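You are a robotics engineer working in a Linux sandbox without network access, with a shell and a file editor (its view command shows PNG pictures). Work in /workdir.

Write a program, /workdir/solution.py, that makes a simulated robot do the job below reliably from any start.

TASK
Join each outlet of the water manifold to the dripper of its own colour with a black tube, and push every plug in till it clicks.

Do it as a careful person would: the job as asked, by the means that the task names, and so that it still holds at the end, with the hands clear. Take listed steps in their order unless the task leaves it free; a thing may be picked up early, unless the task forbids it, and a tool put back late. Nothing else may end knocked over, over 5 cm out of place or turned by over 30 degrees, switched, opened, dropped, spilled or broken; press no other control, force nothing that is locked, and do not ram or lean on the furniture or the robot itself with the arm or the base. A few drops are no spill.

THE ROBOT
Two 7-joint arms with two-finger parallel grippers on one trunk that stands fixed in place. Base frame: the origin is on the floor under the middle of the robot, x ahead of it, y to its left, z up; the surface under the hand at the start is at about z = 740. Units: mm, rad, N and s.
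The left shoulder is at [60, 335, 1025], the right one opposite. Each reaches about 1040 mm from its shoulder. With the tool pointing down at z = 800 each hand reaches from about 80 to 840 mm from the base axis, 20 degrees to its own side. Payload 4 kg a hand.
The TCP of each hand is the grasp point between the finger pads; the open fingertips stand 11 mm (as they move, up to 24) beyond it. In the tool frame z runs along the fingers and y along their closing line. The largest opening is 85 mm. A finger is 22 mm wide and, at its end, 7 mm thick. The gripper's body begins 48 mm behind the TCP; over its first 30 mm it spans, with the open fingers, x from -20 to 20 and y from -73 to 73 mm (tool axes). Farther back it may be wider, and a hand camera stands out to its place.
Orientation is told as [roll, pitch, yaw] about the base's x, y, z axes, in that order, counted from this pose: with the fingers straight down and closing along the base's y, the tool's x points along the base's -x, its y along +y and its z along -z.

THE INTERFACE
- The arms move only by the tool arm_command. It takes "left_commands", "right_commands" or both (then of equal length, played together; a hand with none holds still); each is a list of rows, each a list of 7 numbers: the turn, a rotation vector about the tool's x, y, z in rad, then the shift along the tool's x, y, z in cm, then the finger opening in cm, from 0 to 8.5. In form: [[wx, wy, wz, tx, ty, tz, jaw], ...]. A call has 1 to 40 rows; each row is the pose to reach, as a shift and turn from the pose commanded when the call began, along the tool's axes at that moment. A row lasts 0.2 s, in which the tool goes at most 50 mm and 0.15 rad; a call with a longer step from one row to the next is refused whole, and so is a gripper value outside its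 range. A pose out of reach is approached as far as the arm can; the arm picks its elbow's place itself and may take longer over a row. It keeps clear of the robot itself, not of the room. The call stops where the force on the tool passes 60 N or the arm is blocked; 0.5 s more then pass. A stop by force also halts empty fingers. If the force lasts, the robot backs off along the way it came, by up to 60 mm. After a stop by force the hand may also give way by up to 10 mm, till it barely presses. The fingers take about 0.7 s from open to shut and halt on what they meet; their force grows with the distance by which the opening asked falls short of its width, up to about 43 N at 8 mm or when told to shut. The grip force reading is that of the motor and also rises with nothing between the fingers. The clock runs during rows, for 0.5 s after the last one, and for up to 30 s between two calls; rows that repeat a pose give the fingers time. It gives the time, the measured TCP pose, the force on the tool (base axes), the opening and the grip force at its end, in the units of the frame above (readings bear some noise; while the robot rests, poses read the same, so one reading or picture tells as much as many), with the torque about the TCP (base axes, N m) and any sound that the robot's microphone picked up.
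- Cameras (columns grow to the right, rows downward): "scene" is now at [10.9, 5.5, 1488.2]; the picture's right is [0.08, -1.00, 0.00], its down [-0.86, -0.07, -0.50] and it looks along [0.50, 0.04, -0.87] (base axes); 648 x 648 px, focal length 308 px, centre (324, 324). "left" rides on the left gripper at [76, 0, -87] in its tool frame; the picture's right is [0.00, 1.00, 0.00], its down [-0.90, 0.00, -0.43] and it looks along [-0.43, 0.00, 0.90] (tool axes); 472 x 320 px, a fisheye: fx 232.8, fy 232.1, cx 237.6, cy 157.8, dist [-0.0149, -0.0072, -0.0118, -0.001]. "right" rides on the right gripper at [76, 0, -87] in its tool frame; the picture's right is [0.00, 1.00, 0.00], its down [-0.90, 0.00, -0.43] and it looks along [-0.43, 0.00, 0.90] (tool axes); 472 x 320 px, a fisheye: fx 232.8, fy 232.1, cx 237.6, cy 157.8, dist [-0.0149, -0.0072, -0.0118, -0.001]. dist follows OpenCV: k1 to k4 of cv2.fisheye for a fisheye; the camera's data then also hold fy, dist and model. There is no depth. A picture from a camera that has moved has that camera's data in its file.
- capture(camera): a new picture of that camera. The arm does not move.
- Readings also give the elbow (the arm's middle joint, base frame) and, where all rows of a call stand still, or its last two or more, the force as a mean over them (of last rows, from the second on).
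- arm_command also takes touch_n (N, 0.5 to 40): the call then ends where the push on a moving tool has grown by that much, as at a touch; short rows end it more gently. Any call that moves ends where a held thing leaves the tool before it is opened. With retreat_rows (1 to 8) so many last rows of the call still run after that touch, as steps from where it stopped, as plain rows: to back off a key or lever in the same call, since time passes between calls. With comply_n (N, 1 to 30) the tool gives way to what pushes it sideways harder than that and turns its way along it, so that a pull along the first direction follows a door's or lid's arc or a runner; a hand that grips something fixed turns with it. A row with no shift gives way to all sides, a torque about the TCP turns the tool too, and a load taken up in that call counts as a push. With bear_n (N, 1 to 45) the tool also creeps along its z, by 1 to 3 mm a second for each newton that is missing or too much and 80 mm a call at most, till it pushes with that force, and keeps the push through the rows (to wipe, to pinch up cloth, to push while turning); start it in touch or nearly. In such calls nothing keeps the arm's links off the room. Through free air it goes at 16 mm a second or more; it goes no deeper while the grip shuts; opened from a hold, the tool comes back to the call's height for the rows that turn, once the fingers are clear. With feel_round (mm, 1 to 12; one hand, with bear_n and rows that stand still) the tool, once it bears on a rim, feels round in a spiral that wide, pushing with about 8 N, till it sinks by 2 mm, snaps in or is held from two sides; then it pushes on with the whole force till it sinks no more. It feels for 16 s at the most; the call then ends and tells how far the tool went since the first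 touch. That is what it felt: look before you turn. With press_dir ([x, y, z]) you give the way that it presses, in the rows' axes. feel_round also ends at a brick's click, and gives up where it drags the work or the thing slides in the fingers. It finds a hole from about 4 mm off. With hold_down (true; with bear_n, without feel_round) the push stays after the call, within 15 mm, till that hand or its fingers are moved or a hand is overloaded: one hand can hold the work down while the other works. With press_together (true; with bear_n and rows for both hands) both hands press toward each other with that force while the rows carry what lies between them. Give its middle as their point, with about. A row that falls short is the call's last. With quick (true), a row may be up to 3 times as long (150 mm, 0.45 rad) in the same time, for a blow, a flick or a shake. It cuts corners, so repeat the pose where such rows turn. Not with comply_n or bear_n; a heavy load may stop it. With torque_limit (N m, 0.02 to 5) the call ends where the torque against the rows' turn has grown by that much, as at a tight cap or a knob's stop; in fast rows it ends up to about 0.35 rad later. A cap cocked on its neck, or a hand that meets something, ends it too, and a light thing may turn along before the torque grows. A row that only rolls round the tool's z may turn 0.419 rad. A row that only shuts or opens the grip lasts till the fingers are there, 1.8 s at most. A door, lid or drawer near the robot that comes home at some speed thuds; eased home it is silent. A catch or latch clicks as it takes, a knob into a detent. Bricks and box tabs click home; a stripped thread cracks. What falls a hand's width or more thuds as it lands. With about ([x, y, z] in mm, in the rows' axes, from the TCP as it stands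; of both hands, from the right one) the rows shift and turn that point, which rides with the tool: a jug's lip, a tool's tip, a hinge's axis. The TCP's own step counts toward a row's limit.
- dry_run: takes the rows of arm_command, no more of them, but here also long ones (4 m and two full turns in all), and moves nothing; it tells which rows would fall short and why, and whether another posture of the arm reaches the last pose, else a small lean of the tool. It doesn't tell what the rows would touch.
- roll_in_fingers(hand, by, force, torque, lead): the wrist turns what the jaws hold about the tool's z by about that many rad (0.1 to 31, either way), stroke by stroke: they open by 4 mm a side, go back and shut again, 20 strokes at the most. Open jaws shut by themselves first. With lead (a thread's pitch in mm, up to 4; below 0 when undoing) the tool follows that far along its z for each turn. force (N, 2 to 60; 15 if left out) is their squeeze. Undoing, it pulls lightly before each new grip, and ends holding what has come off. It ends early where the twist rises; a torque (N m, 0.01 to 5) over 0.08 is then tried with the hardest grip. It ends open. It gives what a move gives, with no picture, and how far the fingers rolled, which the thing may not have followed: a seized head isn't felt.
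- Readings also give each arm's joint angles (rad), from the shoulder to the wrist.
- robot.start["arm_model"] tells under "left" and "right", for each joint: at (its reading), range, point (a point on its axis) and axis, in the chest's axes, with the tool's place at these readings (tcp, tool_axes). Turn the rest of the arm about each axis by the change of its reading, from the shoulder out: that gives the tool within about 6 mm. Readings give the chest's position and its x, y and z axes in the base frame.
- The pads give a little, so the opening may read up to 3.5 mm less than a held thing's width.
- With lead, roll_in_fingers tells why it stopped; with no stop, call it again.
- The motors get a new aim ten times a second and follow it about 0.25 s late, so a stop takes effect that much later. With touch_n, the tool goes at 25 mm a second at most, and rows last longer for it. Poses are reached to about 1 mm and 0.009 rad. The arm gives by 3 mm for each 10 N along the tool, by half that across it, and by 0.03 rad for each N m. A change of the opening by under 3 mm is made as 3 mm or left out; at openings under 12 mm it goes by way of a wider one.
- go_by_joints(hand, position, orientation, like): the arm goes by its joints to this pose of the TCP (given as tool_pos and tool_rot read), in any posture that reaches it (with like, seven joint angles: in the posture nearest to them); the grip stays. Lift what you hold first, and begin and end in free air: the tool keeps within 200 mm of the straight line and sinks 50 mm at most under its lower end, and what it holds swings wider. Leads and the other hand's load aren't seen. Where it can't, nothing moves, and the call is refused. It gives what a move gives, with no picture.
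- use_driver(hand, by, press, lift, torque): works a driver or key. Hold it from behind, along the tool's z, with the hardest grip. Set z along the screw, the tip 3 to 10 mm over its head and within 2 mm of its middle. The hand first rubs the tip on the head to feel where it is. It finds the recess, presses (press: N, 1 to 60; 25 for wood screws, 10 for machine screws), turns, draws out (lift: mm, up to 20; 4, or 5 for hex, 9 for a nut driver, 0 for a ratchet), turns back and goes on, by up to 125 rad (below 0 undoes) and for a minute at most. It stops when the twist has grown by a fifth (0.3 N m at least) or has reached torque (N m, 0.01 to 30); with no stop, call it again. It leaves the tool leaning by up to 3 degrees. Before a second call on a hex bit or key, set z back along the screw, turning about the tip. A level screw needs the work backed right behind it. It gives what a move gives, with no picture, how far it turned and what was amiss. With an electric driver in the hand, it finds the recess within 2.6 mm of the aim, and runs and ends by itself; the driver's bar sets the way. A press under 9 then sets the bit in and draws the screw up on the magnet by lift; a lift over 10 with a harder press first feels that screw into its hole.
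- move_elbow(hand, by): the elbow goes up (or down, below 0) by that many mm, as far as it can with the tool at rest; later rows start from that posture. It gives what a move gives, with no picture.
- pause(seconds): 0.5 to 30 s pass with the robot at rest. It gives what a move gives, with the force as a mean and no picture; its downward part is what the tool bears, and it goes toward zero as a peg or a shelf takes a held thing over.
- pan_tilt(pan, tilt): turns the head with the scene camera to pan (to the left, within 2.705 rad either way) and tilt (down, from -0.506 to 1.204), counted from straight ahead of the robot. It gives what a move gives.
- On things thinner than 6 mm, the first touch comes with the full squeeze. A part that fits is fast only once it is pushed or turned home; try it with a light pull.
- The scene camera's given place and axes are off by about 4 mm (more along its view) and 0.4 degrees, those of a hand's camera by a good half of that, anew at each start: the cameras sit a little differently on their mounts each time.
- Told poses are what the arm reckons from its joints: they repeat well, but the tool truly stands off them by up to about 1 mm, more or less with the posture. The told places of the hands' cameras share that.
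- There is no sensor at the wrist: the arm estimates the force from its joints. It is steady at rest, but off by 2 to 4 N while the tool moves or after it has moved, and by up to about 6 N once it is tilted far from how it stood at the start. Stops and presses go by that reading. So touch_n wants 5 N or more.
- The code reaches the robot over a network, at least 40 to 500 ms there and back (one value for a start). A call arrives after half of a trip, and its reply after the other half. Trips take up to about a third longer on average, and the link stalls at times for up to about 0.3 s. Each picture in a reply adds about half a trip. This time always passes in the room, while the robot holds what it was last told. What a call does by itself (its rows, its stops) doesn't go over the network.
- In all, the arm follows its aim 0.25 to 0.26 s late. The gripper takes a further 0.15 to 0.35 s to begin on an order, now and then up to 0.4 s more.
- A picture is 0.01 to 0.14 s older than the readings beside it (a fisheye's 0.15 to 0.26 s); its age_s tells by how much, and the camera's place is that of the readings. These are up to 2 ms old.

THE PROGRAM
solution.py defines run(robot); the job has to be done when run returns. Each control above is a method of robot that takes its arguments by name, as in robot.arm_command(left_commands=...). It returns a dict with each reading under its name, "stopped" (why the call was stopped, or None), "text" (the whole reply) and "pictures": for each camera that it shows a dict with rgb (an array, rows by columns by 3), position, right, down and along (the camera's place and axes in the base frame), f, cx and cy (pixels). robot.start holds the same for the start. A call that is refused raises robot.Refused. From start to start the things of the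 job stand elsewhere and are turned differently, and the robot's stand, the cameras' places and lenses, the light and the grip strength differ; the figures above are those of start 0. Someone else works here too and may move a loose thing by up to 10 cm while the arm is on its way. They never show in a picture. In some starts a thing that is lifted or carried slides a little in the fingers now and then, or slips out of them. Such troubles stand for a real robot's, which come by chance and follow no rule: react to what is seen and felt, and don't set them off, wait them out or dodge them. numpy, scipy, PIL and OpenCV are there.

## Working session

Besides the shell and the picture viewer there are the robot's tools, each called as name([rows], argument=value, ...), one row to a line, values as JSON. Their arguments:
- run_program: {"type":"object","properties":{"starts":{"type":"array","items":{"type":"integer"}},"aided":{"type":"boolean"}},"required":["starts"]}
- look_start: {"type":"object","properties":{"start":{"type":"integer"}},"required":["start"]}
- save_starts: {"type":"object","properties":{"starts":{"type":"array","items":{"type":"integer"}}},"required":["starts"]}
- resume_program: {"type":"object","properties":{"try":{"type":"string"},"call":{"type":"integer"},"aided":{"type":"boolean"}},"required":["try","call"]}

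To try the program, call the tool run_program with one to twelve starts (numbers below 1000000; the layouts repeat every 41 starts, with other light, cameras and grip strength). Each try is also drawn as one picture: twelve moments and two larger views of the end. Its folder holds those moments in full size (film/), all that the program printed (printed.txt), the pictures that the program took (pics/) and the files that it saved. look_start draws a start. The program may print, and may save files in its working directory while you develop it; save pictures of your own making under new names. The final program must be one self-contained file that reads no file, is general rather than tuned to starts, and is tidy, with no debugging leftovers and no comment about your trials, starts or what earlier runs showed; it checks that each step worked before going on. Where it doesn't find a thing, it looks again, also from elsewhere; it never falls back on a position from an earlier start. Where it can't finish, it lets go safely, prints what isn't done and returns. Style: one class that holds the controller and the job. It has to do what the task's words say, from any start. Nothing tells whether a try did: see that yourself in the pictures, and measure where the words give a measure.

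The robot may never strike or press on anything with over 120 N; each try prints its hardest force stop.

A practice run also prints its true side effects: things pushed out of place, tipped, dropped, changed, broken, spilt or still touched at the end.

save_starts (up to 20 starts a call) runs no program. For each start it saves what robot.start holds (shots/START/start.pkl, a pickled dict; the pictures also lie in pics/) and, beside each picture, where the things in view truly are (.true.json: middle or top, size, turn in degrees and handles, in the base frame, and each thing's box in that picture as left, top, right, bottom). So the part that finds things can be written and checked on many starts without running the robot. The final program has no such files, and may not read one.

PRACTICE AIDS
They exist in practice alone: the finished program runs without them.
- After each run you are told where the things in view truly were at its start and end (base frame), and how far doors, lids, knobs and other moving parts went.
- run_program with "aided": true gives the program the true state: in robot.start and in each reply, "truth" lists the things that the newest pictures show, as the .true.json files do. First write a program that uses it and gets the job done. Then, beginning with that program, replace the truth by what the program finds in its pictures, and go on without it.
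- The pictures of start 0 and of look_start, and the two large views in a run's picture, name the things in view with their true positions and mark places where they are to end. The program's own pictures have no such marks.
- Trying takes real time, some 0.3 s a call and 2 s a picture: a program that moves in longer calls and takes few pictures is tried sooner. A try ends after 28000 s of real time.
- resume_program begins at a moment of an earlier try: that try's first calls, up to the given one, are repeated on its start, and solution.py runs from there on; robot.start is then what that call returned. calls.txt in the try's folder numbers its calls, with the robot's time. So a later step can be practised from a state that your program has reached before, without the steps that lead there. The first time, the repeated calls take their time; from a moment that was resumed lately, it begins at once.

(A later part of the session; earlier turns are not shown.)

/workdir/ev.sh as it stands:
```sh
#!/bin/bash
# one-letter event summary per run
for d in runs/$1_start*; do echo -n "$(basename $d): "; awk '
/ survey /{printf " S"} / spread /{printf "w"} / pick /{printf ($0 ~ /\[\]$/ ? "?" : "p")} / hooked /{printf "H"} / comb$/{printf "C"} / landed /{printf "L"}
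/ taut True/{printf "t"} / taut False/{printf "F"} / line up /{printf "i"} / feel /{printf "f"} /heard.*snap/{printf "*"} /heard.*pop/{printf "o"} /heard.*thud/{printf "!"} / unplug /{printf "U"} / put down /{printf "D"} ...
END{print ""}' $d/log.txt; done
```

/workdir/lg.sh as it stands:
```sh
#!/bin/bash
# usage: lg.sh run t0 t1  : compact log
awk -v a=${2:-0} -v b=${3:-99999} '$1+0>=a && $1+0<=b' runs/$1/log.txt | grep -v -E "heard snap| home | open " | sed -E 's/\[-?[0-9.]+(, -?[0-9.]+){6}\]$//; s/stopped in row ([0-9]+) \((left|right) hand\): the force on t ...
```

```bash
cd /workdir && sed -n 1,420p job.py
```

```text
OTHER = {"left": "right", "right": "left"}
CLEAR_Z = 920.0
HANG_Z = 1140.0
GAP = 30.0
SEATED = 11.0
CALIBRATION_VIEWS = ((140, 150, 960, 0, 0, 0), (30, 115, 885, 0, -0.2, 0), (70, 170, 900, -0.35, 0, 1.2))
SURVEY_VIEWS = ((140, 150, 960), (140, 380, 960), (60, 130, 930), (190, 130, 900))
SPAN = 305.0
PATIENCE = 6000.0
FEET = 152.0
UNHOOKING = ((160, 200), (70, 240), (70, 400))
COMBING = ((35, 25), (110, 290))
LAYING_PATH = ((0.15, 260), (0.45, 170), (0.75, 80), (0.9, 40), (1.0, 25))
POSTURE = [-0.45, 0.33, -0.8, 1.75, 0.25, 1.3, 1.95]
GRASPED = np.array([-5.0, 0.0, 18.7])
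GAUGING = ((0.35, np.pi / 2), (0.35, 2.0), (0.1, 2.0), (0.5, 1.3))
PUSHES = ((24, -0.03), (33, -0.03), (33, -0.09), (33, 0.03), (33, -0.15), (33, 0.09), (42, -0.03), (42, -0.12), (42, 0.06))


def reaches(hand, pose):
    wrist = pose[:3] - 310 * frame(pose)[:, 2]
    return 258 < np.linalg.norm(wrist - [60, 335 * SIDE[hand], 1025]) < 715


def at_height(pose, z):
    return np.array([*pose[:2], z, *pose[3:]], float)


def shifted(pose, by):
    return pose + np.r_[by, 0, 0, 0]


class Job:
    def __init__(self, robot):
        self.robot = robot
        self.state = robot.start
        self.sounds = []
        self.aim = {hand: np.zeros(6) for hand in SIDE}
        self.jaw = {hand: 85.0 for hand in SIDE}
        self.lean = {hand: 0.0 for hand in SIDE}
        self.middle = {hand: GRASPED for hand in SIDE}
        self.place = self.ahead = self.holes = self.mounts = self.edge = None
        self.pairs = []
        self.seated = set()
        self.bad_hold = set()
        self.failures = []
        self.lying = []
        self.curl = 0.0
        self.layings = 0

    def log(self, *a):  #D
        print(f"{self.state['time']:6.1f}", *[np.round(x, 2).tolist() if isinstance(x, (np.ndarray, float, np.floating)) else x for x in a], file=open("log.txt", "a"))  #D

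    def truth(self, what, hand):  #D
        if "truth" not in self.robot.start: return  #D
        T = [t for t in self.robot.capture(camera=hand)["truth"] if t["name"] == "tube plug"]  #D
        p = self.pose(hand)  #D
        t = min(T, key=lambda t: np.linalg.norm(np.array(t["centre"]) - p[:3]))  #D
        self.log("  TRUTH", what, hand, frame(p).T @ (np.array(t["centre"]) - p[:3]), t["centre"][2], "tilt", t["tilt"], p[3:5])  #D

    # Controller

    def note(self, reply):
        self.state = reply
        if reply.get("heard"): self.log("heard", reply["heard"])  #D
        if reply["time"] > self.robot.start["time"] + 1900: raise SystemExit("time cap")  #D
        self.sounds.append(str(reply.get("heard") or ""))

    def heard(self, sound, since):
        return any(sound in sounds for sounds in self.sounds[since:])

    def capture(self, camera):
        reply = self.robot.capture(camera=camera)
        self.sounds.append(str(reply.get("heard") or ""))
        return reply["pictures"][camera]

    def view(self, hand):
        return remount(self.capture(hand), self.mounts[hand])

    def pose(self, hand):
        """The measured [x, y, z, roll, pitch, yaw] of a hand, its yaw counted on through whole turns."""
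        yaw, roll, pitch = Rotation.from_euler("xyz", self.state[hand + "_tool_rot"]).as_euler("ZXY")
        last = self.aim[hand][5]
        return np.array([*self.state[hand + "_tool_pos"], roll, pitch, last + wrap(yaw - last)])

    def row(self, hand, pose):
        back = frame(self.aim[hand]).T
        turn = Rotation.from_matrix(back @ frame(pose)).as_rotvec()
        return [*map(float, turn), *map(float, back @ (pose - self.aim[hand])[:3] / 10), self.jaw[hand] / 10]

    def move(self, paths, step=40.0, loaded=False, **guard):
        """Takes the hands through their poses together; tells whether they went all the way.

        A loaded hand is sprung back from its aim, so it goes on from that aim and isn't expected to arrive.
        """
        if not loaded:
            self.aim.update({hand: self.pose(hand) for hand in paths})
        tracks = {hand: [self.aim[hand]] for hand in paths}
        for leg in range(max(map(len, paths.values()))):
            ways = {hand: np.array(path[min(leg, len(path) - 1)], float) - tracks[hand][-1] for hand, path in paths.items()}
            rows = int(max(max(np.linalg.norm(way[:3]) / step, np.abs(way[3:]).sum() / 0.14) for way in ways.values())) + 1
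            for hand, track in tracks.items():
                track += list(track[-1] + np.outer(np.arange(1, rows + 1) / rows, ways[hand]))
        tracks = {hand: track[1:] + track[-1:] for hand, track in tracks.items()}
        for first in range(0, len(tracks[next(iter(paths))]), 22):
            parts = {hand: track[first:first + 22] for hand, track in tracks.items()}
            commands = {hand + "_commands": [self.row(hand, pose) for pose in part] for hand, part in parts.items()}
            self.note(self.robot.arm_command(**commands, **guard))
            self.aim.update({hand: part[-1] for hand, part in parts.items()})
            errors = np.abs([self.pose(hand) - self.aim[hand] for hand in paths])
            if self.state["stopped"] or (not loaded and (errors[:, :3].max() > 12 or errors[:, 3:].max() > 0.1)):
                for h in paths: self.log("  short", h, self.aim[h], self.pose(h) - self.aim[h], str(self.state["stopped"])[:75], self.state[h + "_wrist_force"], self.state[h + "_joint angles"])  #D
                self.aim.update({hand: self.pose(hand) for hand in paths})
                return False
        return True

    def grip(self, hand, opening):
        self.jaw[hand] = opening
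        self.note(self.robot.arm_command(**{hand + "_commands": [self.row(hand, self.aim[hand])]}))

    def holds(self, hand):
        return self.jaw[hand] == 0 and 12 < self.state[hand + "_opening"] < 18

    def over(self, hand, goal):
        """The way to a goal that passes above the tubes and the manifold."""
        here = self.pose(hand)
        return [at_height(here, max(here[2], CLEAR_Z)), at_height(goal, max(goal[2], CLEAR_Z)), goal]

    def aside(self, hand, y):
        """The way that takes an empty hand clear of the other one, which is to work at y."""
        side = SIDE[hand]
        return self.over(hand, np.array([420, side * max(300, side * y + 300), 980, 0, 0, side * np.pi / 2]))

    def home(self, x=420, y=300):
        """Raises both empty hands and brings the arms into the posture that leaves the wrists room to turn."""
        for hand, side in SIDE.items():
            self.move({hand: [at_height(self.pose(hand), max(self.pose(hand)[2], 1000))]})
            goal = np.array([x, y * side, 1020, 0, 0, 0.8 * side], float)
            try:
                self.note(self.robot.go_by_joints(hand=hand, position=goal[:3].tolist(), orientation=goal[3:].tolist(), like=POSTURE))
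                self.aim[hand] = goal
            except self.robot.Refused:
                self.log("refused home", hand)  #D
                self.move({hand: [goal]})
            self.log("home", hand, self.pose(hand), self.state[hand + "_joint angles"])  #D

    def at(self, back, left, z):
        return np.array([*self.place[:2], z]) - back * heading(self.place[2]) + left * heading(self.place[2] + np.pi / 2)

    # Looking

    def locate(self):
        """Finds the sockets, the table's edge and the pairs of equal colour."""
        for x, y, tilt in ((420, 300, 0.95), (380, 420, 0.85), (350, 450, 1.1)):
            self.home(x, y)
            self.note(self.robot.pan_tilt(pan=0, tilt=tilt))
            self.place = rough_place(remount(self.capture("scene"), np.zeros(6)))
            if self.place is None:
                continue
            pictures = self.socket_pictures()
            self.place, self.mounts, sightings, good = calibrate(pictures, self.place)
            self.log("place", self.place, good.sum(), [len(s) for s in sightings])  #D
            if good.sum() >= 20:
                views = [remount(picture, self.mounts[hand]) for hand, picture in pictures]
                self.holes, self.ahead = lattice(self.place), heading(self.place[2])
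                self.edge = np.mean([table_edge(view, self.place) for view in views[:2]])
                self.plan(list(match_colours(views, sightings, self.place)))
                return True
        return False

    def socket_pictures(self):
        pictures = []
        for back, out, z, roll, pitch, yaw in CALIBRATION_VIEWS:
            self.move({hand: [[*self.at(back, out * side, z), roll * side, pitch, self.place[2] + yaw * side]]
                       for hand, side in SIDE.items()})
            pictures += [(hand, self.capture(hand)) for hand in SIDE]
        return pictures

    def plan(self, drippers):
        """Orders the pairs so that an outlet is plugged before a tube hangs over it from the dripper above."""
        columns = list(range(COLUMNS))[::1 if self.place[1] < 0 else -1]
        column = columns[0]
        while columns:
            column = column if column in columns else columns[0]
            columns.remove(column)
            outlet = drippers.index(column)
            self.pairs.append(dict(zip(SIDE, sorted([(0, outlet), (1, column)], key=lambda socket: socket[1]))))
            column = outlet
        self.log("edge", self.edge, "pairs", [list(p.values()) for p in self.pairs])  #D

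    def survey(self, back, out, z):
        self.jaw = {hand: 85.0 for hand in SIDE}
        goals = {hand: self.at(back, out * side, z) for hand, side in SIDE.items()}
        self.move({hand: self.over(hand, np.r_[goal, 0, 0, SIDE[hand] * np.clip((abs(goal[1]) - 250) / 250, 0, 0.8)])
                   for hand, goal in goals.items()})
        return [self.view(hand) for hand in SIDE]

    def table_in(self, view):
        return (self.edge, view["eye"][1] - 270), (self.place[0] - 22, view["eye"][1] + 270)

    def plugs_in(self, view):
        return find_plugs(view, *self.table_in(view), 1.25)

    # Getting a tube into both hands

    def setbacks(self, spot):
        return sum(apart(spot, other) < 25 for other in self.failures)

    def under(self, pair, spot, margin):
        """Tells whether the tube of a pair hangs over a spot once it is fitted."""
        low, high = sorted(self.holes[socket][1] for socket in pair.values())
        return low - margin < spot[1] < high + margin and spot[0] > self.place[0] - 170

    def priority(self, plug):
        """Lower is better: a plug that lies free, but where a fitted tube will soon cover it."""
        spot = plug["pose"]
        covered = next((turn for turn, pair in enumerate(self.open_pairs()) if self.under(pair, spot, 45)), 3)
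        return (min(covered, 3) + min(plug["crowd"], 150) / 25 + 8 * (1 - plug["match"]) + abs(spot[1]) / 1000
                + 4 * self.setbacks(spot))

    def grasp_pose(self, hand, plug):
        """Fingertips just above the table and just behind the plug's middle; the camera is on the tube's side."""
        yaw = SIDE[hand] * ((SIDE[hand] * plug[2] + 0.2) % (2 * np.pi) - 0.2)
        for pitch in (0, -0.12, 0.12, -0.24, 0.24):
            pose = np.array([plug[0], plug[1], PLUG_Z, 0, pitch, yaw])
            pose = shifted(pose, GRASPED[0] * heading(yaw) - (GRASPED[2] + 11 * abs(pitch)) * frame(pose)[:, 2])
            if reaches(hand, pose):
                return pose
        return None

    def pick(self, hand, plug):
        """Takes a lying plug, after a close look at it."""
        grasp = self.grasp_pose(hand, plug)
        self.jaw[hand] = GAP
        if grasp is None or not self.move({hand: self.over(hand, shifted(grasp, [0, 0, 60] + 20 * heading(plug[2])))}):
            return False
        again = [seen["pose"] for seen in find_plugs(self.view(hand), plug[:2] - 25, plug[:2] + 25, 1.0)
                 if apart(seen["pose"], plug) < 12 and abs(wrap(seen["pose"][2] - plug[2])) < 0.4]
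        self.log("pick", hand, plug, [np.round(a - plug, 2).tolist() for a in again])  #D
        grasp = self.grasp_pose(hand, again[0]) if again else None
        if grasp is None:
            return False
        self.close_on(hand, grasp)
        if not self.holds(hand):
            self.grip(hand, GAP)
            self.move({hand: [at_height(grasp, CLEAR_Z)]})
            return False
        self.lean[hand] = grasp[4]
        self.middle[hand] = frame(grasp).T @ (np.r_[again[0][:2], PLUG_Z] - self.pose(hand)[:3]) * [1, 0, 1]
        return True

    def close_on(self, hand, grasp):
        """Lowers the fingers to the table and shuts them, unless they land on something."""
        self.move({hand: [shifted(grasp, [0, 0, 25])]})
        self.move({hand: [grasp]}, step=5, touch_n=8)
        if self.pose(hand)[2] < grasp[2] + 3:
            self.grip(hand, 0)
        self.log("  grasp", self.pose(hand) - grasp, self.state[hand + "_opening"], self.state[hand + "_wrist_force"])  #D

    def nearer_hand(self, spot):
        """The hand to work at a spot; the other one is taken out of its way."""
        hand = "left" if spot[1] > 0 else "right"
        self.move({OTHER[hand]: self.aside(OTHER[hand], spot[1])})
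        return hand

    def take_tube(self):
        """Takes one plug of a loose tube, or parts the tubes where none can be taken; tells whether any was seen."""
        views, self.lying = [], []
        for place in SURVEY_VIEWS:
            views += self.survey(*place)
            self.lying = distinct(self.lying + [plug for view in views[-2:] for plug in self.plugs_in(view)])
            if any(not self.setbacks(plug["pose"]) for plug in self.lying):
                break
        self.log("survey", [(*np.round(p["pose"][:2]).astype(int).tolist(), round(float(self.priority(p)), 1)) for p in self.lying])  #D
        if not self.lying:
            return self.spread(views, self.at(150, 0, TABLE))
        plug = min(self.lying, key=self.priority)["pose"]
        self.failures.append(plug)
        if self.setbacks(plug) % 2 == 0:
            self.spread(views, plug)
            return True
        hand = self.nearer_hand(plug)
        if self.pick(hand, plug):
            across = [(other["pose"] - plug)[:2] @ heading(plug[2] + np.pi / 2)[:2] for other in self.lying
                      if 25 < apart(other["pose"], plug) < 60]
            self.curl, self.layings = -SIDE[hand] * 30.0 * np.sign(sum(np.sign(across))), 0
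            if self.draw_out(hand):
                self.failures.pop()
            elif self.holds(hand):
                self.bad_hold.add(hand)
        return True

    def spread(self, views, spot):
        """Lifts a tube by a free stretch near a spot and lays it down elsewhere; tells whether there was one."""
        fitted = [pair for pair in self.pairs if pair not in self.open_pairs()]
        strands = [strand for view in views for strand in find_strands(view, *self.table_in(view))
                   if strand[0] > self.edge + 15 and not any(self.under(pair, strand, 60) for pair in fitted)]
        if not strands:
            return False
        strand = min(strands, key=lambda strand: abs(apart(strand, spot) - 70) + 100 * self.setbacks(strand))
        self.log("spread", spot, strand, len(strands))  #D
        self.failures.append(strand)
        hand = self.nearer_hand(strand)
        pinch = np.array([*strand[:2], TABLE + 23.5, 0, 0, strand[2] - (np.pi if hand == "right" else 0)])
        self.jaw[hand], self.lean[hand], self.curl = 24.0, 0.0, 0.0
        if self.move({hand: self.over(hand, shifted(pinch, [0, 0, 25]))}):
            self.close_on(hand, pinch)
        if self.jaw[hand] == 0 and self.state[hand + "_opening"] > 1 and self.draw_out(hand):
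            self.lay_out(hand)
        self.capture("scene")  #D
        self.put_down(hand)
        return True

    def hanging(self, hand, y):
        return np.array([self.edge + 110, y, HANG_Z, 0, self.lean[hand], SIDE[hand] * np.pi / 2])

    def draw_out(self, hand):
        """Draws the held tube out from among the others till it hangs; one that is hooked goes round the manifold's foot."""
        side, start = SIDE[hand], self.pose(hand)
        foot = self.place[1] + np.copysign(FEET, start[1] - self.place[1])
        first = np.sign(start[1] - foot)
        for way in (0, first, -first):
            if way:
                self.log("hooked", way)  #D
                self.capture("scene")  #D
                self.move({OTHER[hand]: self.aside(OTHER[hand], foot + way * 400)})
                self.move({hand: [[self.place[0] - back, foot + way * out, 790, 0, self.lean[hand], side * np.pi - way * np.pi / 2]
                                  for back, out in UNHOOKING]}, touch_n=12)
                self.capture("scene")  #D
            here = self.pose(hand)
            front = np.array([min(here[0], max(self.edge + 40, 330)), here[1], max(here[2], 840), 0, *here[4:]])
            if self.move({hand: [shifted(here, [0, 0, 35]), front, self.hanging(hand, here[1])]}, touch_n=10):
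                return True
            if not self.state["stopped"] or self.state[hand + "_opening"] < 1:
                break
        return False

    def laying_path(self, hand, spot):
        """The way of a hand that lowers a hanging tube and lays it along the table's edge, its far plug at spot."""
        side, x = SIDE[hand], max(spot[0] - self.curl, self.edge + 45)
        path = [np.array([x, spot[1] + side * out * SPAN, 785 + up, 0, self.lean[hand], side * np.pi / 2]) for out, up in LAYING_PATH]
        return [at_height(path[0], HANG_Z), *path]

    def laying_spot(self, hand, view):
        side = SIDE[hand]
        xs, ys = np.arange(self.edge - 20, self.place[0] - 30, 2.0), np.arange(-400, 400, 2.0)
        room = np.minimum(room_map(view, xs, ys), xs[:, None] - self.edge)

        def merit(spot):
            track = room[np.searchsorted(xs, spot[0]), np.abs(ys - spot[1] + side * 15) < 50]
            return (min(track.min(), 70) + track.mean() / 10 - abs(spot[1]) / 25 - 25 * self.setbacks(spot)
                    - 100 * sum(not reaches(hand, pose) for pose in self.laying_path(hand, spot)))

        spot = max((np.array([self.edge + inward, side * y]) for inward in range(55, 130, 10)
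                    for y in range(-220, 160, 10)), key=merit)
        self.log("spot", spot, merit(spot), "curl", self.curl)  #D
        return spot

    def lay_out(self, hand):
        """Lays the held tube out on a free part of the table, and has the other hand look down at its far end."""
        side, other = SIDE[hand], OTHER[hand]
        self.jaw[other] = 85.0
        if not (self.move({hand: [self.hanging(hand, side * y) for y in (max(side * self.pose(hand)[1], 0), 330)]}, step=30)
                and self.move({other: self.over(other, np.array([self.place[0] - 140, -side * 70, 960, 0, 0, 0]))})):
            return False
        view = self.view(other)
        spot = self.laying_spot(hand, view)
        self.lying += self.plugs_in(view)
        self.failures.append(spot)
        lookout = np.array([self.place[0] - 140, spot[1] - side * 50, 960, 0, 0, -side * 0.2])
        return (self.move({other: self.over(other, lookout - side * np.array([0, 270, 0, 0, 0, 0.7]))})
                and self.move({hand: self.laying_path(hand, spot)}, step=25) and self.move({other: [lookout]}))

    def far_plug(self, hand):
        """The plug at the far end of the laid tube, if it is seen with room for the other hand."""
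        here = self.pose(hand)

        def doubt(plug):
            span, yaw = apart(plug["pose"], here), plug["pose"][2]
            lay_there = any(apart(old["pose"], plug["pose"]) < 6 and abs(wrap(old["pose"][2] - yaw)) < 0.2 for old in self.lying)
            return (abs(span - SPAN) / 200 + abs(wrap(yaw + here[5])) / 2 + 8 * (1 - plug["match"])
                    + 3 * (lay_there or not 235 < span < 350))

        self.capture("scene")  #D
        plugs = self.plugs_in(self.view(OTHER[hand]))
        self.log("landed", [(np.round(p["pose"], 2).tolist(), p["crowd"], round(float(doubt(p)), 1)) for p in plugs if doubt(p) < 5])  #D
        return min((plug for plug in plugs if doubt(plug) < 3), key=doubt, default=None)

    def take_other_end(self, hand):
        """Lays the held tube out and takes its far plug with the other hand; a tube that stays curled is combed."""
        other = OTHER[hand]
        self.layings += 1
        plug = self.far_plug(hand) if self.lay_out(hand) else None
        if plug is not None:
            self.curl = plug["pose"][0] - self.pose(hand)[0]
            if plug["crowd"] < 50 * self.layings and self.pick(other, plug["pose"]):
                if self.joined(hand):
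                    self.failures.pop()
                else:
                    self.bad_hold.add(other)
                return
        if self.layings >= 6:
            self.bad_hold.add(hand)
        elif self.holds(hand) and (plug is None or self.layings == 3):
            self.comb(hand)

    def comb(self, hand):
        """Straightens the hanging tube by drawing it through the other hand's nearly shut fingers."""
        side, other = SIDE[hand], OTHER[hand]
        x, z = max(self.edge + 110, 400), HANG_Z + 40
        hold = np.array([x, side * self.middle[hand][2], z, 0, self.lean[hand] - np.pi / 2, side * 1.5 * np.pi])
        fork = np.array([x, side * 5, z - 28, 0, np.pi / 2, -side * np.pi / 2])
        ready = [np.array([x, side * 150, z, 0, 0, hold[5]]), np.array([x, -side * 250, fork[2], 0, 0, fork[5]])]
        self.jaw[other], self.curl = 16.0, 0.0
        self.log("comb")  #D
        if (self.move({hand: [at_height(self.pose(hand), HANG_Z), ready[0]], other: [at_height(self.pose(other), 1000), ready[1]]})
                and self.move({hand: [hold], other: [shifted(fork, [0, -side * 150, 0])]})
                and self.move({other: [shifted(fork, [0, -side * 45, 0])]})
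                and self.move({other: [fork]}, step=5, touch_n=10)):
            self.grip(other, 7)
```

```bash
cd /workdir && sed -n 420,650p job.py; cat exp.py; cat pt.py; cat t_gauge.py
```

```text
            self.grip(other, 7)
            self.capture("scene"); self.capture(other)  #D
            strokes = [np.array([0, -side * inward, up]) / 2 for inward, up in COMBING]
            self.move({hand: [shifted(hold, stroke) for stroke in strokes],
                       other: [shifted(fork, -stroke) for stroke in strokes]}, step=5, touch_n=18)
            self.log("  combed", self.state[other + "_wrist_force"], self.state[other + "_opening"], self.state[hand + "_opening"])  #D
            self.capture("scene"); self.capture(other)  #D
        self.grip(other, 50)
        self.move({other: [shifted(self.pose(other), [0, -side * 180, 0])]})
        self.move({hand: [ready[0]], other: [ready[1]]})

    def joined(self, hand):
        """Tells whether both hands have the same tube, by drawing it gently taut."""
        side, other = SIDE[hand], OTHER[hand]
        here, there = self.pose(hand), self.pose(other)
        slack, near, far = ([here[0], here[1] - side * span, CLEAR_Z, 0, self.lean[other], -side * np.pi / 2]
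                            for span in (270, 320, 420))
        if not self.move({hand: [here, at_height(here, 880), [*here[:2], CLEAR_Z, 0, self.lean[hand], here[5]]],
                          other: [shifted(there, [0, 0, 30]), [here[0], here[1] - side * 290, 880, *there[3:]], near]}):
            return False
        taut = not self.move({other: [far]}, step=4, touch_n=6)
        self.log("  taut", taut, abs(self.pose(other)[1] - self.pose(hand)[1]), self.state[other + "_wrist_force"], self.state[hand + "_wrist_force"])  #D
        self.move({other: [slack]})
        return taut

    def put_down(self, hand):
        """Lowers what the hand has to the table, in front of the fitted tubes, and lets it go."""
        self.log("put down", hand, self.pose(hand), self.state[hand + "_opening"])  #D
        if self.state[hand + "_opening"] > 2:
            if self.holds(OTHER[hand]):
                self.move({each: [np.r_[self.edge + 110, self.pose(each)[1:]]] for each in SIDE})
            here = self.pose(hand)
            self.move({hand: [np.r_[max(here[0], self.edge + 110), here[1], 785, 0, here[4:]]]}, touch_n=10)
        self.grip(hand, GAP)
        self.move({hand: [at_height(self.pose(hand), CLEAR_Z)]})
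        self.bad_hold.discard(hand)

    # Plugging

    def tip(self, hand):
        return self.middle[hand] + PLUG_PARTS[-1][1] * plug_axes(self.lean[hand])[0]

    def holding(self, hand, tip, roll, tilt=0.0, turn=0.0):
        """The hand's pose that has its plug's tip at a point; it leans outward by roll and turns outward by turn."""
        pose = np.array([*tip, -SIDE[hand] * roll, self.lean[hand] + tilt, self.place[2] + SIDE[hand] * turn])
        return shifted(pose, -frame(pose) @ self.tip(hand))

    def offset(self, hand, point):
        """How far the held plug's tip is from a point."""
        return self.pose(hand)[:3] + frame(self.pose(hand)) @ self.tip(hand) - point

    def gauge(self, hand, far):
        """Looks at how the plug sits in the fingers, within the tube's reach of the socket for its far end."""
        side, other = SIDE[hand], OTHER[hand]
        x, y = self.place[0] - 140, self.holes[far][1] + side * 190
        if not self.holds(other):
            self.move({other: self.aside(other, y)})
        for pitch, yaw in GAUGING:
            paths = {hand: [[x, y, CLEAR_Z - 20, 0, pitch, side * yaw]]}
            if self.holds(other):
                paths[other] = [[x, y - side * 260, CLEAR_Z - 20, 0, self.lean[other], -side * np.pi / 2]]
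            self.move(paths)
            if not self.holds(hand):
                return
            view, axes = self.view(hand), frame(self.pose(hand))
            view.update(eye=(view["eye"] - self.pose(hand)[:3]) @ axes, axes=view["axes"] @ axes)
            middle, rise, misfit = held_plug(view, self.middle[hand])
            self.log("  gauge", hand, middle, rise, misfit); self.truth("gauged", hand)  #D
            if misfit < 25:
                self.middle[hand], self.lean[hand] = middle, rise
                return

    def roll_for(self, hand, socket):
        """How far the hand has to lean outward to reach a socket, and to keep clear of the other hand at an outlet."""
        rolls = np.arange(0 if socket[0] else 0.2, 0.8, 0.04)
        deep = self.holes[socket] + 22 * self.ahead
        return next((roll for roll in rolls if reaches(hand, self.holding(hand, deep, roll))), rolls[-1])

    def line_up(self, hand, socket, depth):
        """Brings the hand to where its plug's tip is depth into the socket; the other hand carries the far plug along."""
        side, other = SIDE[hand], OTHER[hand]
        hole = self.holes[socket]
        goal = self.holding(hand, hole + depth * self.ahead + [0, 0, 0.8], self.roll_for(hand, socket))
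        paths = {hand: [at_height(goal, CLEAR_Z)]}
        if self.holds(other):
            beside = self.at(30, hole[1] - self.place[1] - side * 205, CLEAR_Z - 20)
            paths[other] = [self.holding(other, beside, 0.35, turn=0.3)]
        elif not self.move({other: self.aside(other, goal[1])}):
            return False
        self.log("line up", hand, socket, goal)  #D
        return (self.move(paths) and self.move({hand: [shifted(goal, [0, 0, 45])]}, step=25)
                and self.move({hand: [goal]}, step=5, touch_n=10))

    def insert(self, hand, socket):
        """Eases the lined-up plug into the hole and pushes it, rocking a little; tells whether it clicked."""
        mouth, roll = self.holes[socket] + [0, 0, 0.8], self.roll_for(hand, socket)
        since = len(self.sounds)

        def push(depth, tilt=0.0):
            self.move({hand: [self.holding(hand, mouth + depth * self.ahead, roll, tilt)]}, step=3, loaded=True)
            self.log("  push", depth, tilt, self.offset(hand, mouth), self.state[hand + "_wrist_force"], self.state[hand + "_moment"][1], self.state[hand + "_opening"])  #D

        def depth():
            return self.offset(hand, mouth) @ self.ahead

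        push(7)
        if self.holds(hand) and depth() < 3.5:
            push(-3)
            self.note(self.robot.arm_command(**{hand + "_commands": [self.row(hand, self.aim[hand])] * 2}, bear_n=14,
                                             feel_round=7, press_dir=(frame(self.aim[hand]).T @ self.ahead).tolist()))
            self.aim[hand] = self.pose(hand)
            self.log("  feel", self.offset(hand, mouth), self.pose(hand)[3:], self.state[hand + "_wrist_force"], self.state["stopped"])  #D
            mouth = mouth + self.offset(hand, mouth) - depth() * self.ahead
        for aim in PUSHES:
            if self.holds(hand) and not self.heard("snap", since) and 3 < depth() < SEATED + 3:
                push(*aim)
        return self.heard("snap", since)

    def plug_in(self, hand, pair):
        """Pushes the held plug in till it clicks and lets go of it; a hold that doesn't allow that is marked as bad."""
        for _ in range(3):
            self.gauge(hand, pair[OTHER[hand]])
            if not (self.holds(hand) and -0.45 < self.lean[hand] < 0.25):
                break
            if self.line_up(hand, pair[hand], -8) and self.insert(hand, pair[hand]):
                self.seated.add(pair[hand])
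                self.let_go(hand)
                self.capture("scene")  #D
                return
            self.capture(hand); self.capture("scene")  #D
            self.move({hand: [shifted(self.pose(hand), -25 * self.ahead)]}, step=4, loaded=True)
            self.move({hand: [at_height(self.pose(hand), CLEAR_Z)]})
        self.bad_hold.add(hand)

    def let_go(self, hand):
        """Takes the load off a seated plug, opens the fingers and draws them away."""
        self.move({hand: [self.pose(hand)]}, step=5, loaded=True)
        self.grip(hand, GAP)
        clear = shifted(self.pose(hand), -35 * frame(self.pose(hand))[:, 2])
        self.move({hand: [clear, at_height(clear, CLEAR_Z + 30)]})

    def unplug(self, hand, socket):
        """Takes a seated plug out again, to get at a tube whose other plug was lost."""
        self.log("unplug", hand, socket)  #D
        self.jaw[hand], self.lean[hand], self.middle[hand] = GAP, 0.0, GRASPED
        since = len(self.sounds)
        if self.line_up(hand, socket, SEATED):
            self.grip(hand, 0)
        for depth in (-25, -45):
            if self.holds(hand) and not self.heard("pop", since):
                tip = self.holes[socket] + depth * self.ahead
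                self.move({hand: [self.holding(hand, tip, self.roll_for(hand, socket))]}, step=3, loaded=True)
                self.log("  pull", self.offset(hand, self.holes[socket]), self.state[hand + "_wrist_force"], self.state[hand + "_opening"])  #D
        if self.heard("pop", since):
            self.seated.discard(socket)
            self.layings = 0
            self.move({hand: [shifted(self.pose(hand), -10 * self.ahead), at_height(self.pose(hand), CLEAR_Z)]})
        else:
            self.let_go(hand)

    def connect(self, pair):
        """Joins two sockets, {hand: socket}; each round does the next step from how things stand."""
        for _ in range(24):
            seated = [hand for hand in SIDE if pair[hand] in self.seated]
            held = [hand for hand in SIDE if self.holds(hand) and hand not in self.bad_hold]
            spoilt = [hand for hand in SIDE if self.jaw[hand] == 0 and hand not in held]
            self.log("state", seated, held, spoilt)  #D
            if len(seated) == 2 or self.state["time"] > PATIENCE:
                return len(seated) == 2
            if len(seated) + len(held) == 2:
                self.plug_in(min(held, key=pair.get), pair)
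            elif spoilt and not (seated and self.holds(spoilt[0])):
                self.put_down(spoilt[0])
            elif seated:
                self.unplug(seated[0], pair[seated[0]])
            elif held:
                self.take_other_end(held[0])
            elif not self.take_tube():
                return False
        return False

    def free_hands(self):
        for hand in SIDE:
            if self.jaw[hand] == 0:
                self.put_down(hand)
        self.jaw = {hand: 85.0 for hand in SIDE}
        self.home()

    def inspect(self):
        """Strikes the sockets that are seen to be open from the seated ones."""
        sightings = []
        for out in (60, 150, 240):
            self.move({hand: self.over(hand, np.r_[self.at(150, left, 960), 0, 0, self.place[2]])
                       for hand, left in zip(SIDE, (out, out - 300))})
            sightings += [socket for hand in SIDE for socket in find_holes(self.view(hand), self.place, 2)]
        self.log("open", sorted(sightings))  #D
        self.seated -= {socket for socket in sightings if sightings.count(socket) > 1}

    def open_pairs(self):
        return [pair for pair in self.pairs if not self.seated.issuperset(pair.values())]

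    def work(self):
        if not self.locate():
            return
        for _ in range(3):
            for pair in self.open_pairs():
                if not self.connect(pair):
                    self.free_hands()
            self.inspect()
            if not self.open_pairs():
                return

    def run(self):
        for step in (self.work, self.free_hands):
            try:
                step()
            except self.robot.Refused as reason:
                print("The robot refused a move:", reason)
        self.capture("scene")  #D
        if not self.pairs:
            print("Not done: the manifold wasn't found.")
        for pair in self.open_pairs():
            outlet, dripper = (column + 1 for _, column in sorted(pair.values()))
            print(f"Not done: outlet {outlet} isn't joined to dripper {dripper}, counted from the left.")
        print("time", self.state["time"], "seated", len(self.seated))  #D


def run(robot):
    Job(robot).run()


def run(robot):
    j = Job(robot)
    hand = min(SIDE, key=lambda h: robot.start[h + "_tool_pos"][2])
    for h in SIDE: j.aim[h] = j.pose(h); j.jaw[h] = 0 if robot.start[h + "_opening"] < 20 else 30
    j.place = np.zeros(3); j.ahead = heading(0)
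    j.lean[hand] = j.pose(hand)[4]; roll = -SIDE[hand] * j.pose(hand)[3]
    mouth = j.offset(hand, np.zeros(3)) + [8, 0, 0]
    ideal = j.holding(hand, mouth, roll)
    trim = np.zeros(6)
    def truth():
        if "truth" not in robot.start: return ""
        T = [t for t in robot.capture(camera=hand)["truth"] if t["name"] == "tube plug"]
        t = min(T, key=lambda t: np.linalg.norm(np.array(t["centre"]) - mouth))
        return np.round(np.array(t["centre"]) - mouth + [20.5, 0, 0], 1).tolist(), t["tilt"]
    print(hand, mouth.round(1), truth())
    for depth in range(3, 50, 4):
        j.move({hand: [shifted(ideal, depth * j.ahead) + trim]}, step=3, loaded=True)
        err = j.pose(hand) - ideal; F = np.array(j.state[hand + "_wrist_force"])
        print(depth, err[:3].round(1), err[3:].round(3), F, np.round(j.state[hand + "_moment"], 2), trim[1:3].round(1), truth(), j.state.get("heard") or "")
        if j.heard("snap", 0): break
        trim += np.r_[0, F[1:] * [0.15, 0.25] - err[1:3], -err[3:] * 0.7]
"""pt.py RUN t0 t1 [scene|hand|all] [cols] : montage of the pictures taken between two times"""
import sys,glob
from lib import *
d='runs/'+sys.argv[1]; t0,t1=map(float,sys.argv[2:4]); kind=sys.argv[4] if len(sys.argv)>4 else 'all'
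T=[float(l.split()[1]) for l in open(d+'/calls.txt') if 'capture' in l]
N=[int(l.split()[0]) for l in open(d+'/calls.txt') if 'capture' in l]
fs=sorted([f for f in glob.glob(d+'/pics/*.png') if not f.split('/')[-1].startswith('000')],key=lambda f:int(f.split('/')[-1].split('_')[0]))
T,N=T[-len(fs):],N[-len(fs):]
ims=[]
for t,n,f in zip(T,N,fs):
    if not t0<=t<=t1: continue
    sc='scene' in f
    if (kind=='scene' and not sc) or (kind=='hand' and sc): continue
    im=cv2.imread(f)
    if sc: im=cv2.resize(im[170:420,140:509],(472,320),interpolation=cv2.INTER_CUBIC)
    cv2.putText(im,f'{t} c{n} '+f.split('/')[-1][:-4],(3,14),0,.5,(0,255,255)); ims.append(im)
print(len(ims))
cv2.imwrite('v/m.png',mont(ims[:16],min(int(sys.argv[5]) if len(sys.argv)>5 else 4,len(ims))))
import pickle
from lib import *
exec(open('core.py').read())
D=pickle.load(open('gauge.pkl','rb'))
ims=[];n=0
for s,t,h,seq in D:
    if len(seq)<3 or (s==24 and 200<t<900): continue
    acc=0;r=[];row=[]
    for v in seq:
        acc=np.maximum(acc,v['rgb'])
        m,rise,q=held_plug(dict(v,rgb=acc),np.array([-5,0,18.7])); r.append(f'{rise:.2f}/{m[2]:.1f}/{q:.0f}')
        row.append(v['rgb'][150:250,205:270,::-1])
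    print(s,t,h[0],*r)
    row+= [row[0]*0]*(4-len(row))+[acc[150:250,205:270,::-1]]
    ims.append(cv2.resize(np.hstack(row),None,fx=1.8,fy=1.8))
cv2.imwrite('v/m.png',mont(ims[:18],3))
```

```bash
cd /workdir && ./ev.sh 022; ls runs | tail -30
```

```text
022_start10:  SpLptif*if* SpLptif*i* SpLptif*if* SpLptif*if* SpLptifi*i* SpLptif*if* O
022_start19:  SpLCLptif*i* SpLCLCLptif*if* SpLptif*if* SpLptif*if* SpLptif*if* SpLptifififDLptif*if* O
022_start20:  SpL?LpLptif*if* SpLptif*if* SpLptif*if* SpLptif*i* SpLptif*i* Sp Sp S? SwD SpLptif*if* O
022_start24:  SpHHLptiiiDLptiiiDLptiiiDLptiiiDLptiiiDLptiiiDLptiiiDLptiiiDD SpLptif*i* SpLptif*i* SpLptif*if* SpLptif*if* SpHLpti*if* O Sp S Sp S Sp S Sp S Sp
022_start27:  SpLLptif*i* SpLptif*if* SpLptif*if* SpLptif*if* SpLptif*ifiiUioDLptif*if* Sp Sp SwD SpLptififif*if* O
022_start3:  SpLC!D S!pLptif*if* SpLptif*if* SpLpti*i* SpLCLpti*ifififUioDL?Lptif*i* SpLptif*i* SpLptif*if* O
022_start4:  SpLptifiiDLptifD!D SpLCLCLCLCLCLD! SpLptiiiDLptiiiDD SpLCLptif*if* SpLptif*if* SpLptif*if* Sp SwD SpLptif*i* S? SwD
022_start5:  SpLptif*if* S? SpLpti*if* SpLptif*if* SpLptif*if* SpLptifi*if* Sp SwD SpLCLptif*i* O
022_start6:  SpLptif*if* SpLptif*if* SpLpti*if* SpLptif*i* SpLptif*i* SpLptif*if* OUioCCCCCo!D S? S? S? S? S? SwD SwD SwD SwD S? S? S? S? SwD SwD SwD O SwD S? SwD SwD S? S? S? S? S? SwD SwD SwD
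022_start9:  SpLptif*if* SpLptif*if* SpLptif*if* SpLCLCLCLCLCLD SpLptifififDCLptif*if* SpLCLCLCLCLCLD SpLCLCLCLCLCLD
016_start0
017_start6
018_start14
018_start25
018_start6
018_start9
019_start0
019_start1
019_start2
019_start23
019_start24
019_start3
019_start4
019_start5
020_start3
021_start3
022_start10
022_start19
022_start20
022_start24
022_start27
022_start3
022_start4
022_start5
022_start6
022_start9
023_start4
024_start9
025_start10
026_start27
```

View /workdir/start0/pics/000_scene.png

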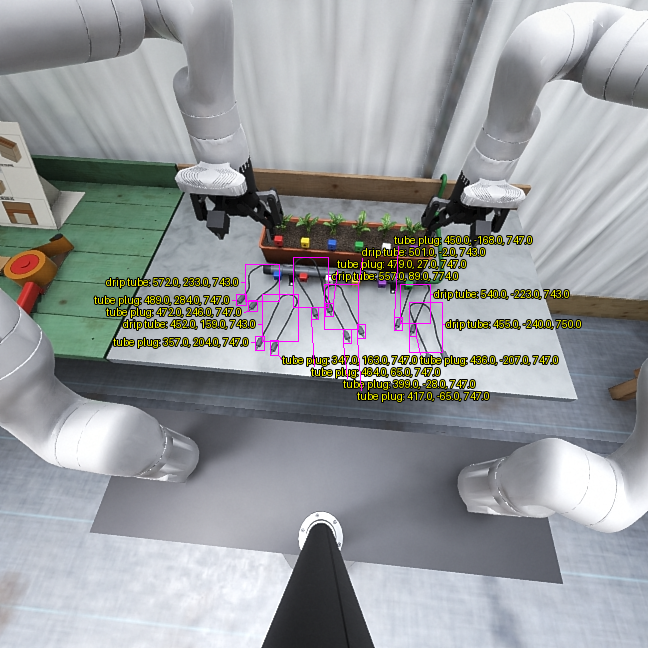

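```bash
cd /workdir && for r in 023_start4 024_start9 025_start10 026_start27; do echo $r; cat runs/$r/printed.txt | cut -c1-200 | head -16; done
```

```text
023_start4
right [553.7  59.9 774.6] ([-7.2, 0.1, 2.4], 95)
3 [ 0.6  0.5 -0.9] [-0.002  0.012  0.001] [-2.2 -1.7  0.6] [ 0.18  0.04 -0.13] [0. 0.] ([1.8, 0.1, 0.4], 94) 
7 [ 1.5  0.1 -2. ] [-0.003  0.007  0.001] [-5.3 -2.  -1.8] [0.32 0.19 0.02] [-0.7  1.1] ([2.8, 0.1, -0.6], 94) 
11 [ 2.   0.1 -2.1] [-0.007  0.014  0.001] [-10.1  -3.   -2.4] [0.28 0.29 0.  ] [-1.1  2.6] ([2.8, 0.1, -0.6], 94) 
15 [ 2.   0.2 -2.2] [-0.002  0.014  0.004] [-15.  -3.  -3.] [0.29 0.35 0.  ] [-1.7  4.1] ([2.8, 0.1, -0.6], 94) 
19 [ 2.9 -0.2 -3.2] [0.002 0.005 0.003] [-18.8  -2.2  -5.3] [0.04 0.32 0.04] [-2.3  5.6] ([6.8, -0.9, -1.6], 94) 
23 [ 7.  -0.5 -3. ] [0.    0.009 0.003] [-18.   -1.   -6.8] [0.03 0.51 0.03] [-2.5  7.4] ([7.8, -0.9, -1.6], 93) 
27 [ 7.1 -0.3 -2.9] [-0.007  0.009  0.   ] [-22.1  -2.7  -7.3] [-0.08  0.81  0.05] [-2.1  8.7] ([7.8, -0.9, -1.6], 93) 
31 [ 9.1 -0.5 -3.2] [-0.003  0.011  0.002] [-25.4  -2.   -6.3] [-0.21  0.67  0.05] [-2.2  9.8] ([10.8, -0.9, -1.6], 93) 
35 [11.4 -0.2 -3. ] [-0.001  0.005 -0.006] [-28.3  -3.8  -7. ] [-0.28  0.69  0.05] [-2.  11.4] ([11.8, -0.9, -1.6], 93) snap
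024_start9
right [605.5   8.8 775.1] ([-8.0, 0.2, 0.9], 91)
3 [ 1.2  0.5 -0.5] [ 0.001  0.005 -0.002] [-4.2 -0.5 -0.5] [-0.14 -0.04 -0.15] [0. 0.] ([0.0, 0.2, 0.9], 91) 
7 [ 1.7  0.5 -1.1] [-0.002  0.012  0.002] [-8.2 -0.9  0.1] [-0.05  0.13 -0.09] [-0.6  0.4] ([1.0, 0.2, -0.1], 90) 
11 [ 2.4  0.4 -1.3] [-0.003  0.014  0.   ] [-10.8  -0.3  -0.6] [0.04 0.25 0.02] [-1.3  1.5] ([2.0, 0.2, -0.1], 90) 
15 [ 5.   0.2 -2.1] [-0.006  0.007  0.006] [-14.6  -0.1  -2.4] [-0.01  0.19  0.01] [-1.7  2.6] ([4.0, 0.2, -1.1], 90) 
19 [ 5.4  0.3 -2.1] [-0.005  0.007 -0.   ] [-18.8  -1.3  -3.3] [-0.04  0.18 -0.07] [-2.   4.2] ([5.0, 0.2, -1.1], 90) 
23 [ 6.4  0.3 -2.1] [-0.005  0.014  0.001] [-22.9  -1.8  -3.2] [-0.03  0.4   0.06] [-2.5  5.4] ([6.0, 0.2, -1.1], 90) 
27 [ 6.4  0.2 -2.3] [0.004 0.007 0.002] [-27.1  -2.9  -3.9] [-0.09  0.62  0.01] [-3.1  6.7] ([6.0, 0.2, -1.1], 90) 
31 [11.1  0.1 -2.1] [-0.005  0.007  0.005] [-26.8  -1.1  -7. ] [-0.03  0.52  0.01] [-3.7  8. ] ([10.0, 0.2, -1.1], 90) snap
025_start10
left [605.2 -68.8 775. ] ([-9.7, -0.2, -0.0], 91)
3 [ 2.5  0.3 -0.1] [-0.     0.002 -0.003] [-0.4  0.6 -1.5] [-0.17  0.12  0.  ] [0. 0.] ([0.3, -0.2, -1.0], 91) 
7 [ 3.8 -0.5 -0.6] [0.001 0.002 0.   ] [-7.   1.8  0.2] [-0.11  0.03  0.08] [-0.2 -0.3] ([2.3, -1.2, -1.0], 91) 
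11 [ 4.5 -0.2 -0.6] [0.001 0.008 0.   ] [-11.5   2.9   0.1] [-0.13  0.11  0.1 ] [0.6 0.4] ([2.3, -0.2, -1.0], 90) 
15 [ 6.3 -0.2 -0.7] [ 0.003  0.012 -0.001] [-13.9   2.9  -1.5] [-0.06  0.14  0.09] [1.2 1. ] ([4.3, -0.2, -1.0], 90) 
19 [ 6.7 -0.1 -0.9] [-0.     0.007 -0.005] [-18.1   3.5   0.7] [-0.12  0.22  0.02] [1.9 1.3] ([5.3, -0.2, -1.0], 90) 
23 [ 8.1  0.2 -1. ] [ 0.005  0.004 -0.006] [-19.8   3.5   0.4] [-0.13  0.55 -0.03] [2.5 2.4] ([6.3, -0.2, -1.0], 91) 
27 [ 8.3  0.1 -0.8] [ 0.005  0.012 -0.001] [-25.4   5.6  -0.4] [-0.18  0.64 -0.07] [2.9 3.5] ([6.3, -0.2, -1.0], 91) 
31 [12.8  0.1 -1.1] [-0.005  0.005 -0.002] [-26.7   1.6   0. ] [0.13 0.1  0.  ] [3.6 4.2] ([10.3, -0.2, -1.0], 91) snap
026_start27
right [603.4  58.  775. ] ([-7.9, -1.0, 2.0], 95)
3 [ 1.4  0.  -0.6] [-0.002  0.003 -0.001] [-2.4 -3.1  1.8] [ 0.23 -0.01  0.03] [0. 0.] ([2.1, -1.0, 1.0], 95) 
7 [ 1.7  0.7 -0.8] [-0.002  0.01   0.001] [-7.6 -3.3  2.5] [ 0.11 -0.02  0.17] [-0.5  1. ] ([2.1, 0.0, 1.0], 95) 
11 [ 1.7  0.8 -0.9] [-0.006  0.013  0.002] [-13.3  -4.3   2.4] [ 0.15 -0.1   0.14] [-1.7  2.5] ([2.1, 0.0, 1.0], 94) 
15 [ 2.6  1.1 -2.6] [0.002 0.014 0.005] [-15.2  -1.9  -1.4] [0.3  0.08 0.05] [-3.2  4. ] ([3.1, 0.0, -1.0], 94) 
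19 [ 2.9  1.2 -2.8] [-0.002  0.015  0.007] [-18.9   0.7  -4.6] [0.11 0.24 0.15] [-4.7  6.2] ([3.1, 1.0, -1.0], 94) 
23 [ 2.8  1.3 -3. ] [-0.     0.008  0.007] [-23.    1.1  -5.6] [0.21 0.41 0.21] [-5.8  7.9] ([3.1, 1.0, -1.0], 95) 
27 [ 8.6  1.6 -3.6] [-0.     0.003 -0.003] [-18.    5.1  -9.6] [0.1  0.55 0.22] [-7.   9.5] ([9.1, 1.0, -2.0], 94) 
31 [10.4  1.5 -3.4] [-0.     0.005 -0.002] [-20.9   5.7  -8.9] [-0.02  0.41  0.17] [-7.9 10.7] ([11.1, 1.0, -2.0], 93) 
35 [11.8  1.3 -3.3] [-0.     0.005  0.008] [-24.2   6.   -8.2] [0.08 0.39 0.24] [-8.5 11.8] ([12.1, 1.0, -2.0], 93) snap
```

```bash
cd /workdir && ./lg.sh 022_start10 0 200 200
```

```text
  19.2 place [605.2,45.06,-0.0] 47 [9,9,9,9,5,6]
  19.2 edge 332.2 pairs [[(0,4),(1,5)],[(0,2),(1,4)],[(0,0),(1,2)],[(1,0),(0,1)],[(1,1),(0,3)],[(1,3),(0,5)]]
  19.2 state [] [] []
  26.4 survey [(393,-77,3.2),(395,-118,3.3),(514,221,2.4),(501,-22,1.2),(427,-234,3.5),(436,69,1.4),(418,108,3.4),(517,179,6.0),(397,367,3.7),(389,326,3.7),(444,-272,3.8),(494,-63,4.9)]
  41.5 pick right [501.07,-22.15,2.98] [[-0.97,0.44,-0.0]]
  47.2   grasp [-0.23,-0.15,0.4,0.0,-0.0,-0.0] 14.8 [-0.7,-0.1,-1.0]
  67.5 state [] ['right'] []
  74.8 spot [387.2,190.0] 46.29 curl 30.0
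  92.6 landed [([513.75,221.18,3.21],0.0,4.3),([425.22,188.69,1.08],0.0,0.4),([396.57,366.67,2.95],0.0,4.8),([388.33,325.42,2.95],0.0,4.6),([417.62,108.65,3.56],0.0,4.7),([516.56,179.2,3.19],93.0,4.3)
  98.5 pick left [425.22,188.69,1.08] [[0.69,0.28,0.02]]
 104.0   grasp [0.27,0.17,0.5,-0.0,0.0,0.01] 15.2 [3.2,0.2,1.0]
 111.1   short left [377.08,290.52,920.0,-0.0,-0.0,1.57] [-0.48,-26.02,-0.3,-0.0,0.0,-0.0] touch@18 [-0.2,-3.2,0.5] 
 111.1   taut True 375.7 [-0.2,-3.2,0.5] [-0.2,2.4,-1.6]
 112.7 state [] ['left','right'] []
 114.7   gauge left [-5.02,0.0,18.98] 0.5 51.28
 117.1   gauge left [-5.07,0.0,18.94] 0.36 91.55
 119.0   gauge left [-4.66,0.0,19.25] -0.01 23.86
 119.0 line up left (0,4) [571.65,-65.07,793.61,-0.2,-0.01,-0.0]
 130.9   push 7 0.0 [3.2,-0.28,-0.26] [-5.5,1.2,0.0] -0.03 15.2
 132.7   push -3 0.0 [-2.97,-0.52,0.2] [0.6,-0.2,-1.2] 0.0 15.2
 147.3   feel [6.2,0.19,-0.88] [-0.15,0.08,0.0] [-0.8,-0.8,-0.7] stopped in row 2 (left hand): it sank and bears again,or is held from two sides; the commanded pose is now the measured one
 149.5   push 24 -0.03 [7.43,-0.13,-0.56] [-24.1,8.2,9.1] 0.39 14.8
 151.2   push 33 -0.03 [9.32,-0.56,-2.35] [-33.6,7.7,9.7] 0.37 14.8
 152.4   push 33 -0.09 [10.01,-0.51,-2.07] [-34.0,9.3,11.4] 0.61 14.8
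 153.8   push 33 0.03 [13.73,-0.84,-3.51] [-30.3,11.2,5.6] 0.32 14.8
 159.2 state ['left'] ['right'] []
 167.9   gauge right [-4.52,-0.0,19.32] 0.01 21.29
 170.1 line up right (1,5) [642.01,-144.99,864.14,0.0,0.01,-0.0]
 180.4   push 7 0.0 [2.5,0.8,-1.38] [-12.0,-4.0,0.7] -0.32 14.8
 182.2   push -3 0.0 [-2.91,1.03,-0.33] [0.0,-0.5,0.5] 0.14 14.8
 199.6   feel [5.23,0.03,-2.04] [-0.03,0.04,0.03] [-0.7,1.0,-2.2] stopped in row 2 (right hand): it sank and bears again,or is held from two sides; the commanded pose is now the measured one
```

```bash
cd /workdir && ./lg.sh 022_start9 480 900 220 | grep -E "landed|comb|spot|put down" | head -30; python3 pt.py 022_start9 500 760 all 4
```

```text
 526.3 spot [423.39,0.0] 77.81 curl -30.0
 540.3 landed [([404.05,135.55,4.05],0.0,4.2)]
 540.3 comb
 565.8   combed [3.2,0.2,2.3] 6.5 14.8
 583.8 spot [423.39,30.0] 76.82 curl 0.0
 597.5 landed [([364.65,141.27,4.82],0.0,3.7)]
 597.5 comb
 622.9   combed [2.8,1.0,1.0] 6.5 14.8
 640.9 spot [413.39,-30.0] 76.4 curl 0.0
 655.2 landed [([351.3,74.92,4.88],27.0,3.8)]
 655.2 comb
 680.9   combed [2.9,0.5,0.6] 6.0 14.8
 698.9 spot [423.39,-60.0] 75.37 curl 0.0
 713.5 landed [([361.77,40.93,4.89],0.0,3.7)]
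 713.5 comb
 739.2   combed [2.4,0.9,0.6] 7.5 14.8
 757.3 spot [413.39,60.0] 75.2 curl 0.0
 771.0 landed [([346.62,160.57,4.82],163.0,3.7)]
 771.0 comb
 796.5   combed [3.8,0.4,1.4] 8.1 14.8
 814.3 spot [423.39,-90.0] 74.59 curl 0.0
 829.5 landed [([364.63,7.06,4.89],0.0,3.7)]
 829.5 put down left [423.1,214.9,810.3,0.0,0.0,1.57] 14.8
 882.8 spot [423.39,-120.0] 73.31 curl 30.0
 895.9 landed [([475.31,-159.17,0.76],0.0,0.7)]
29
```

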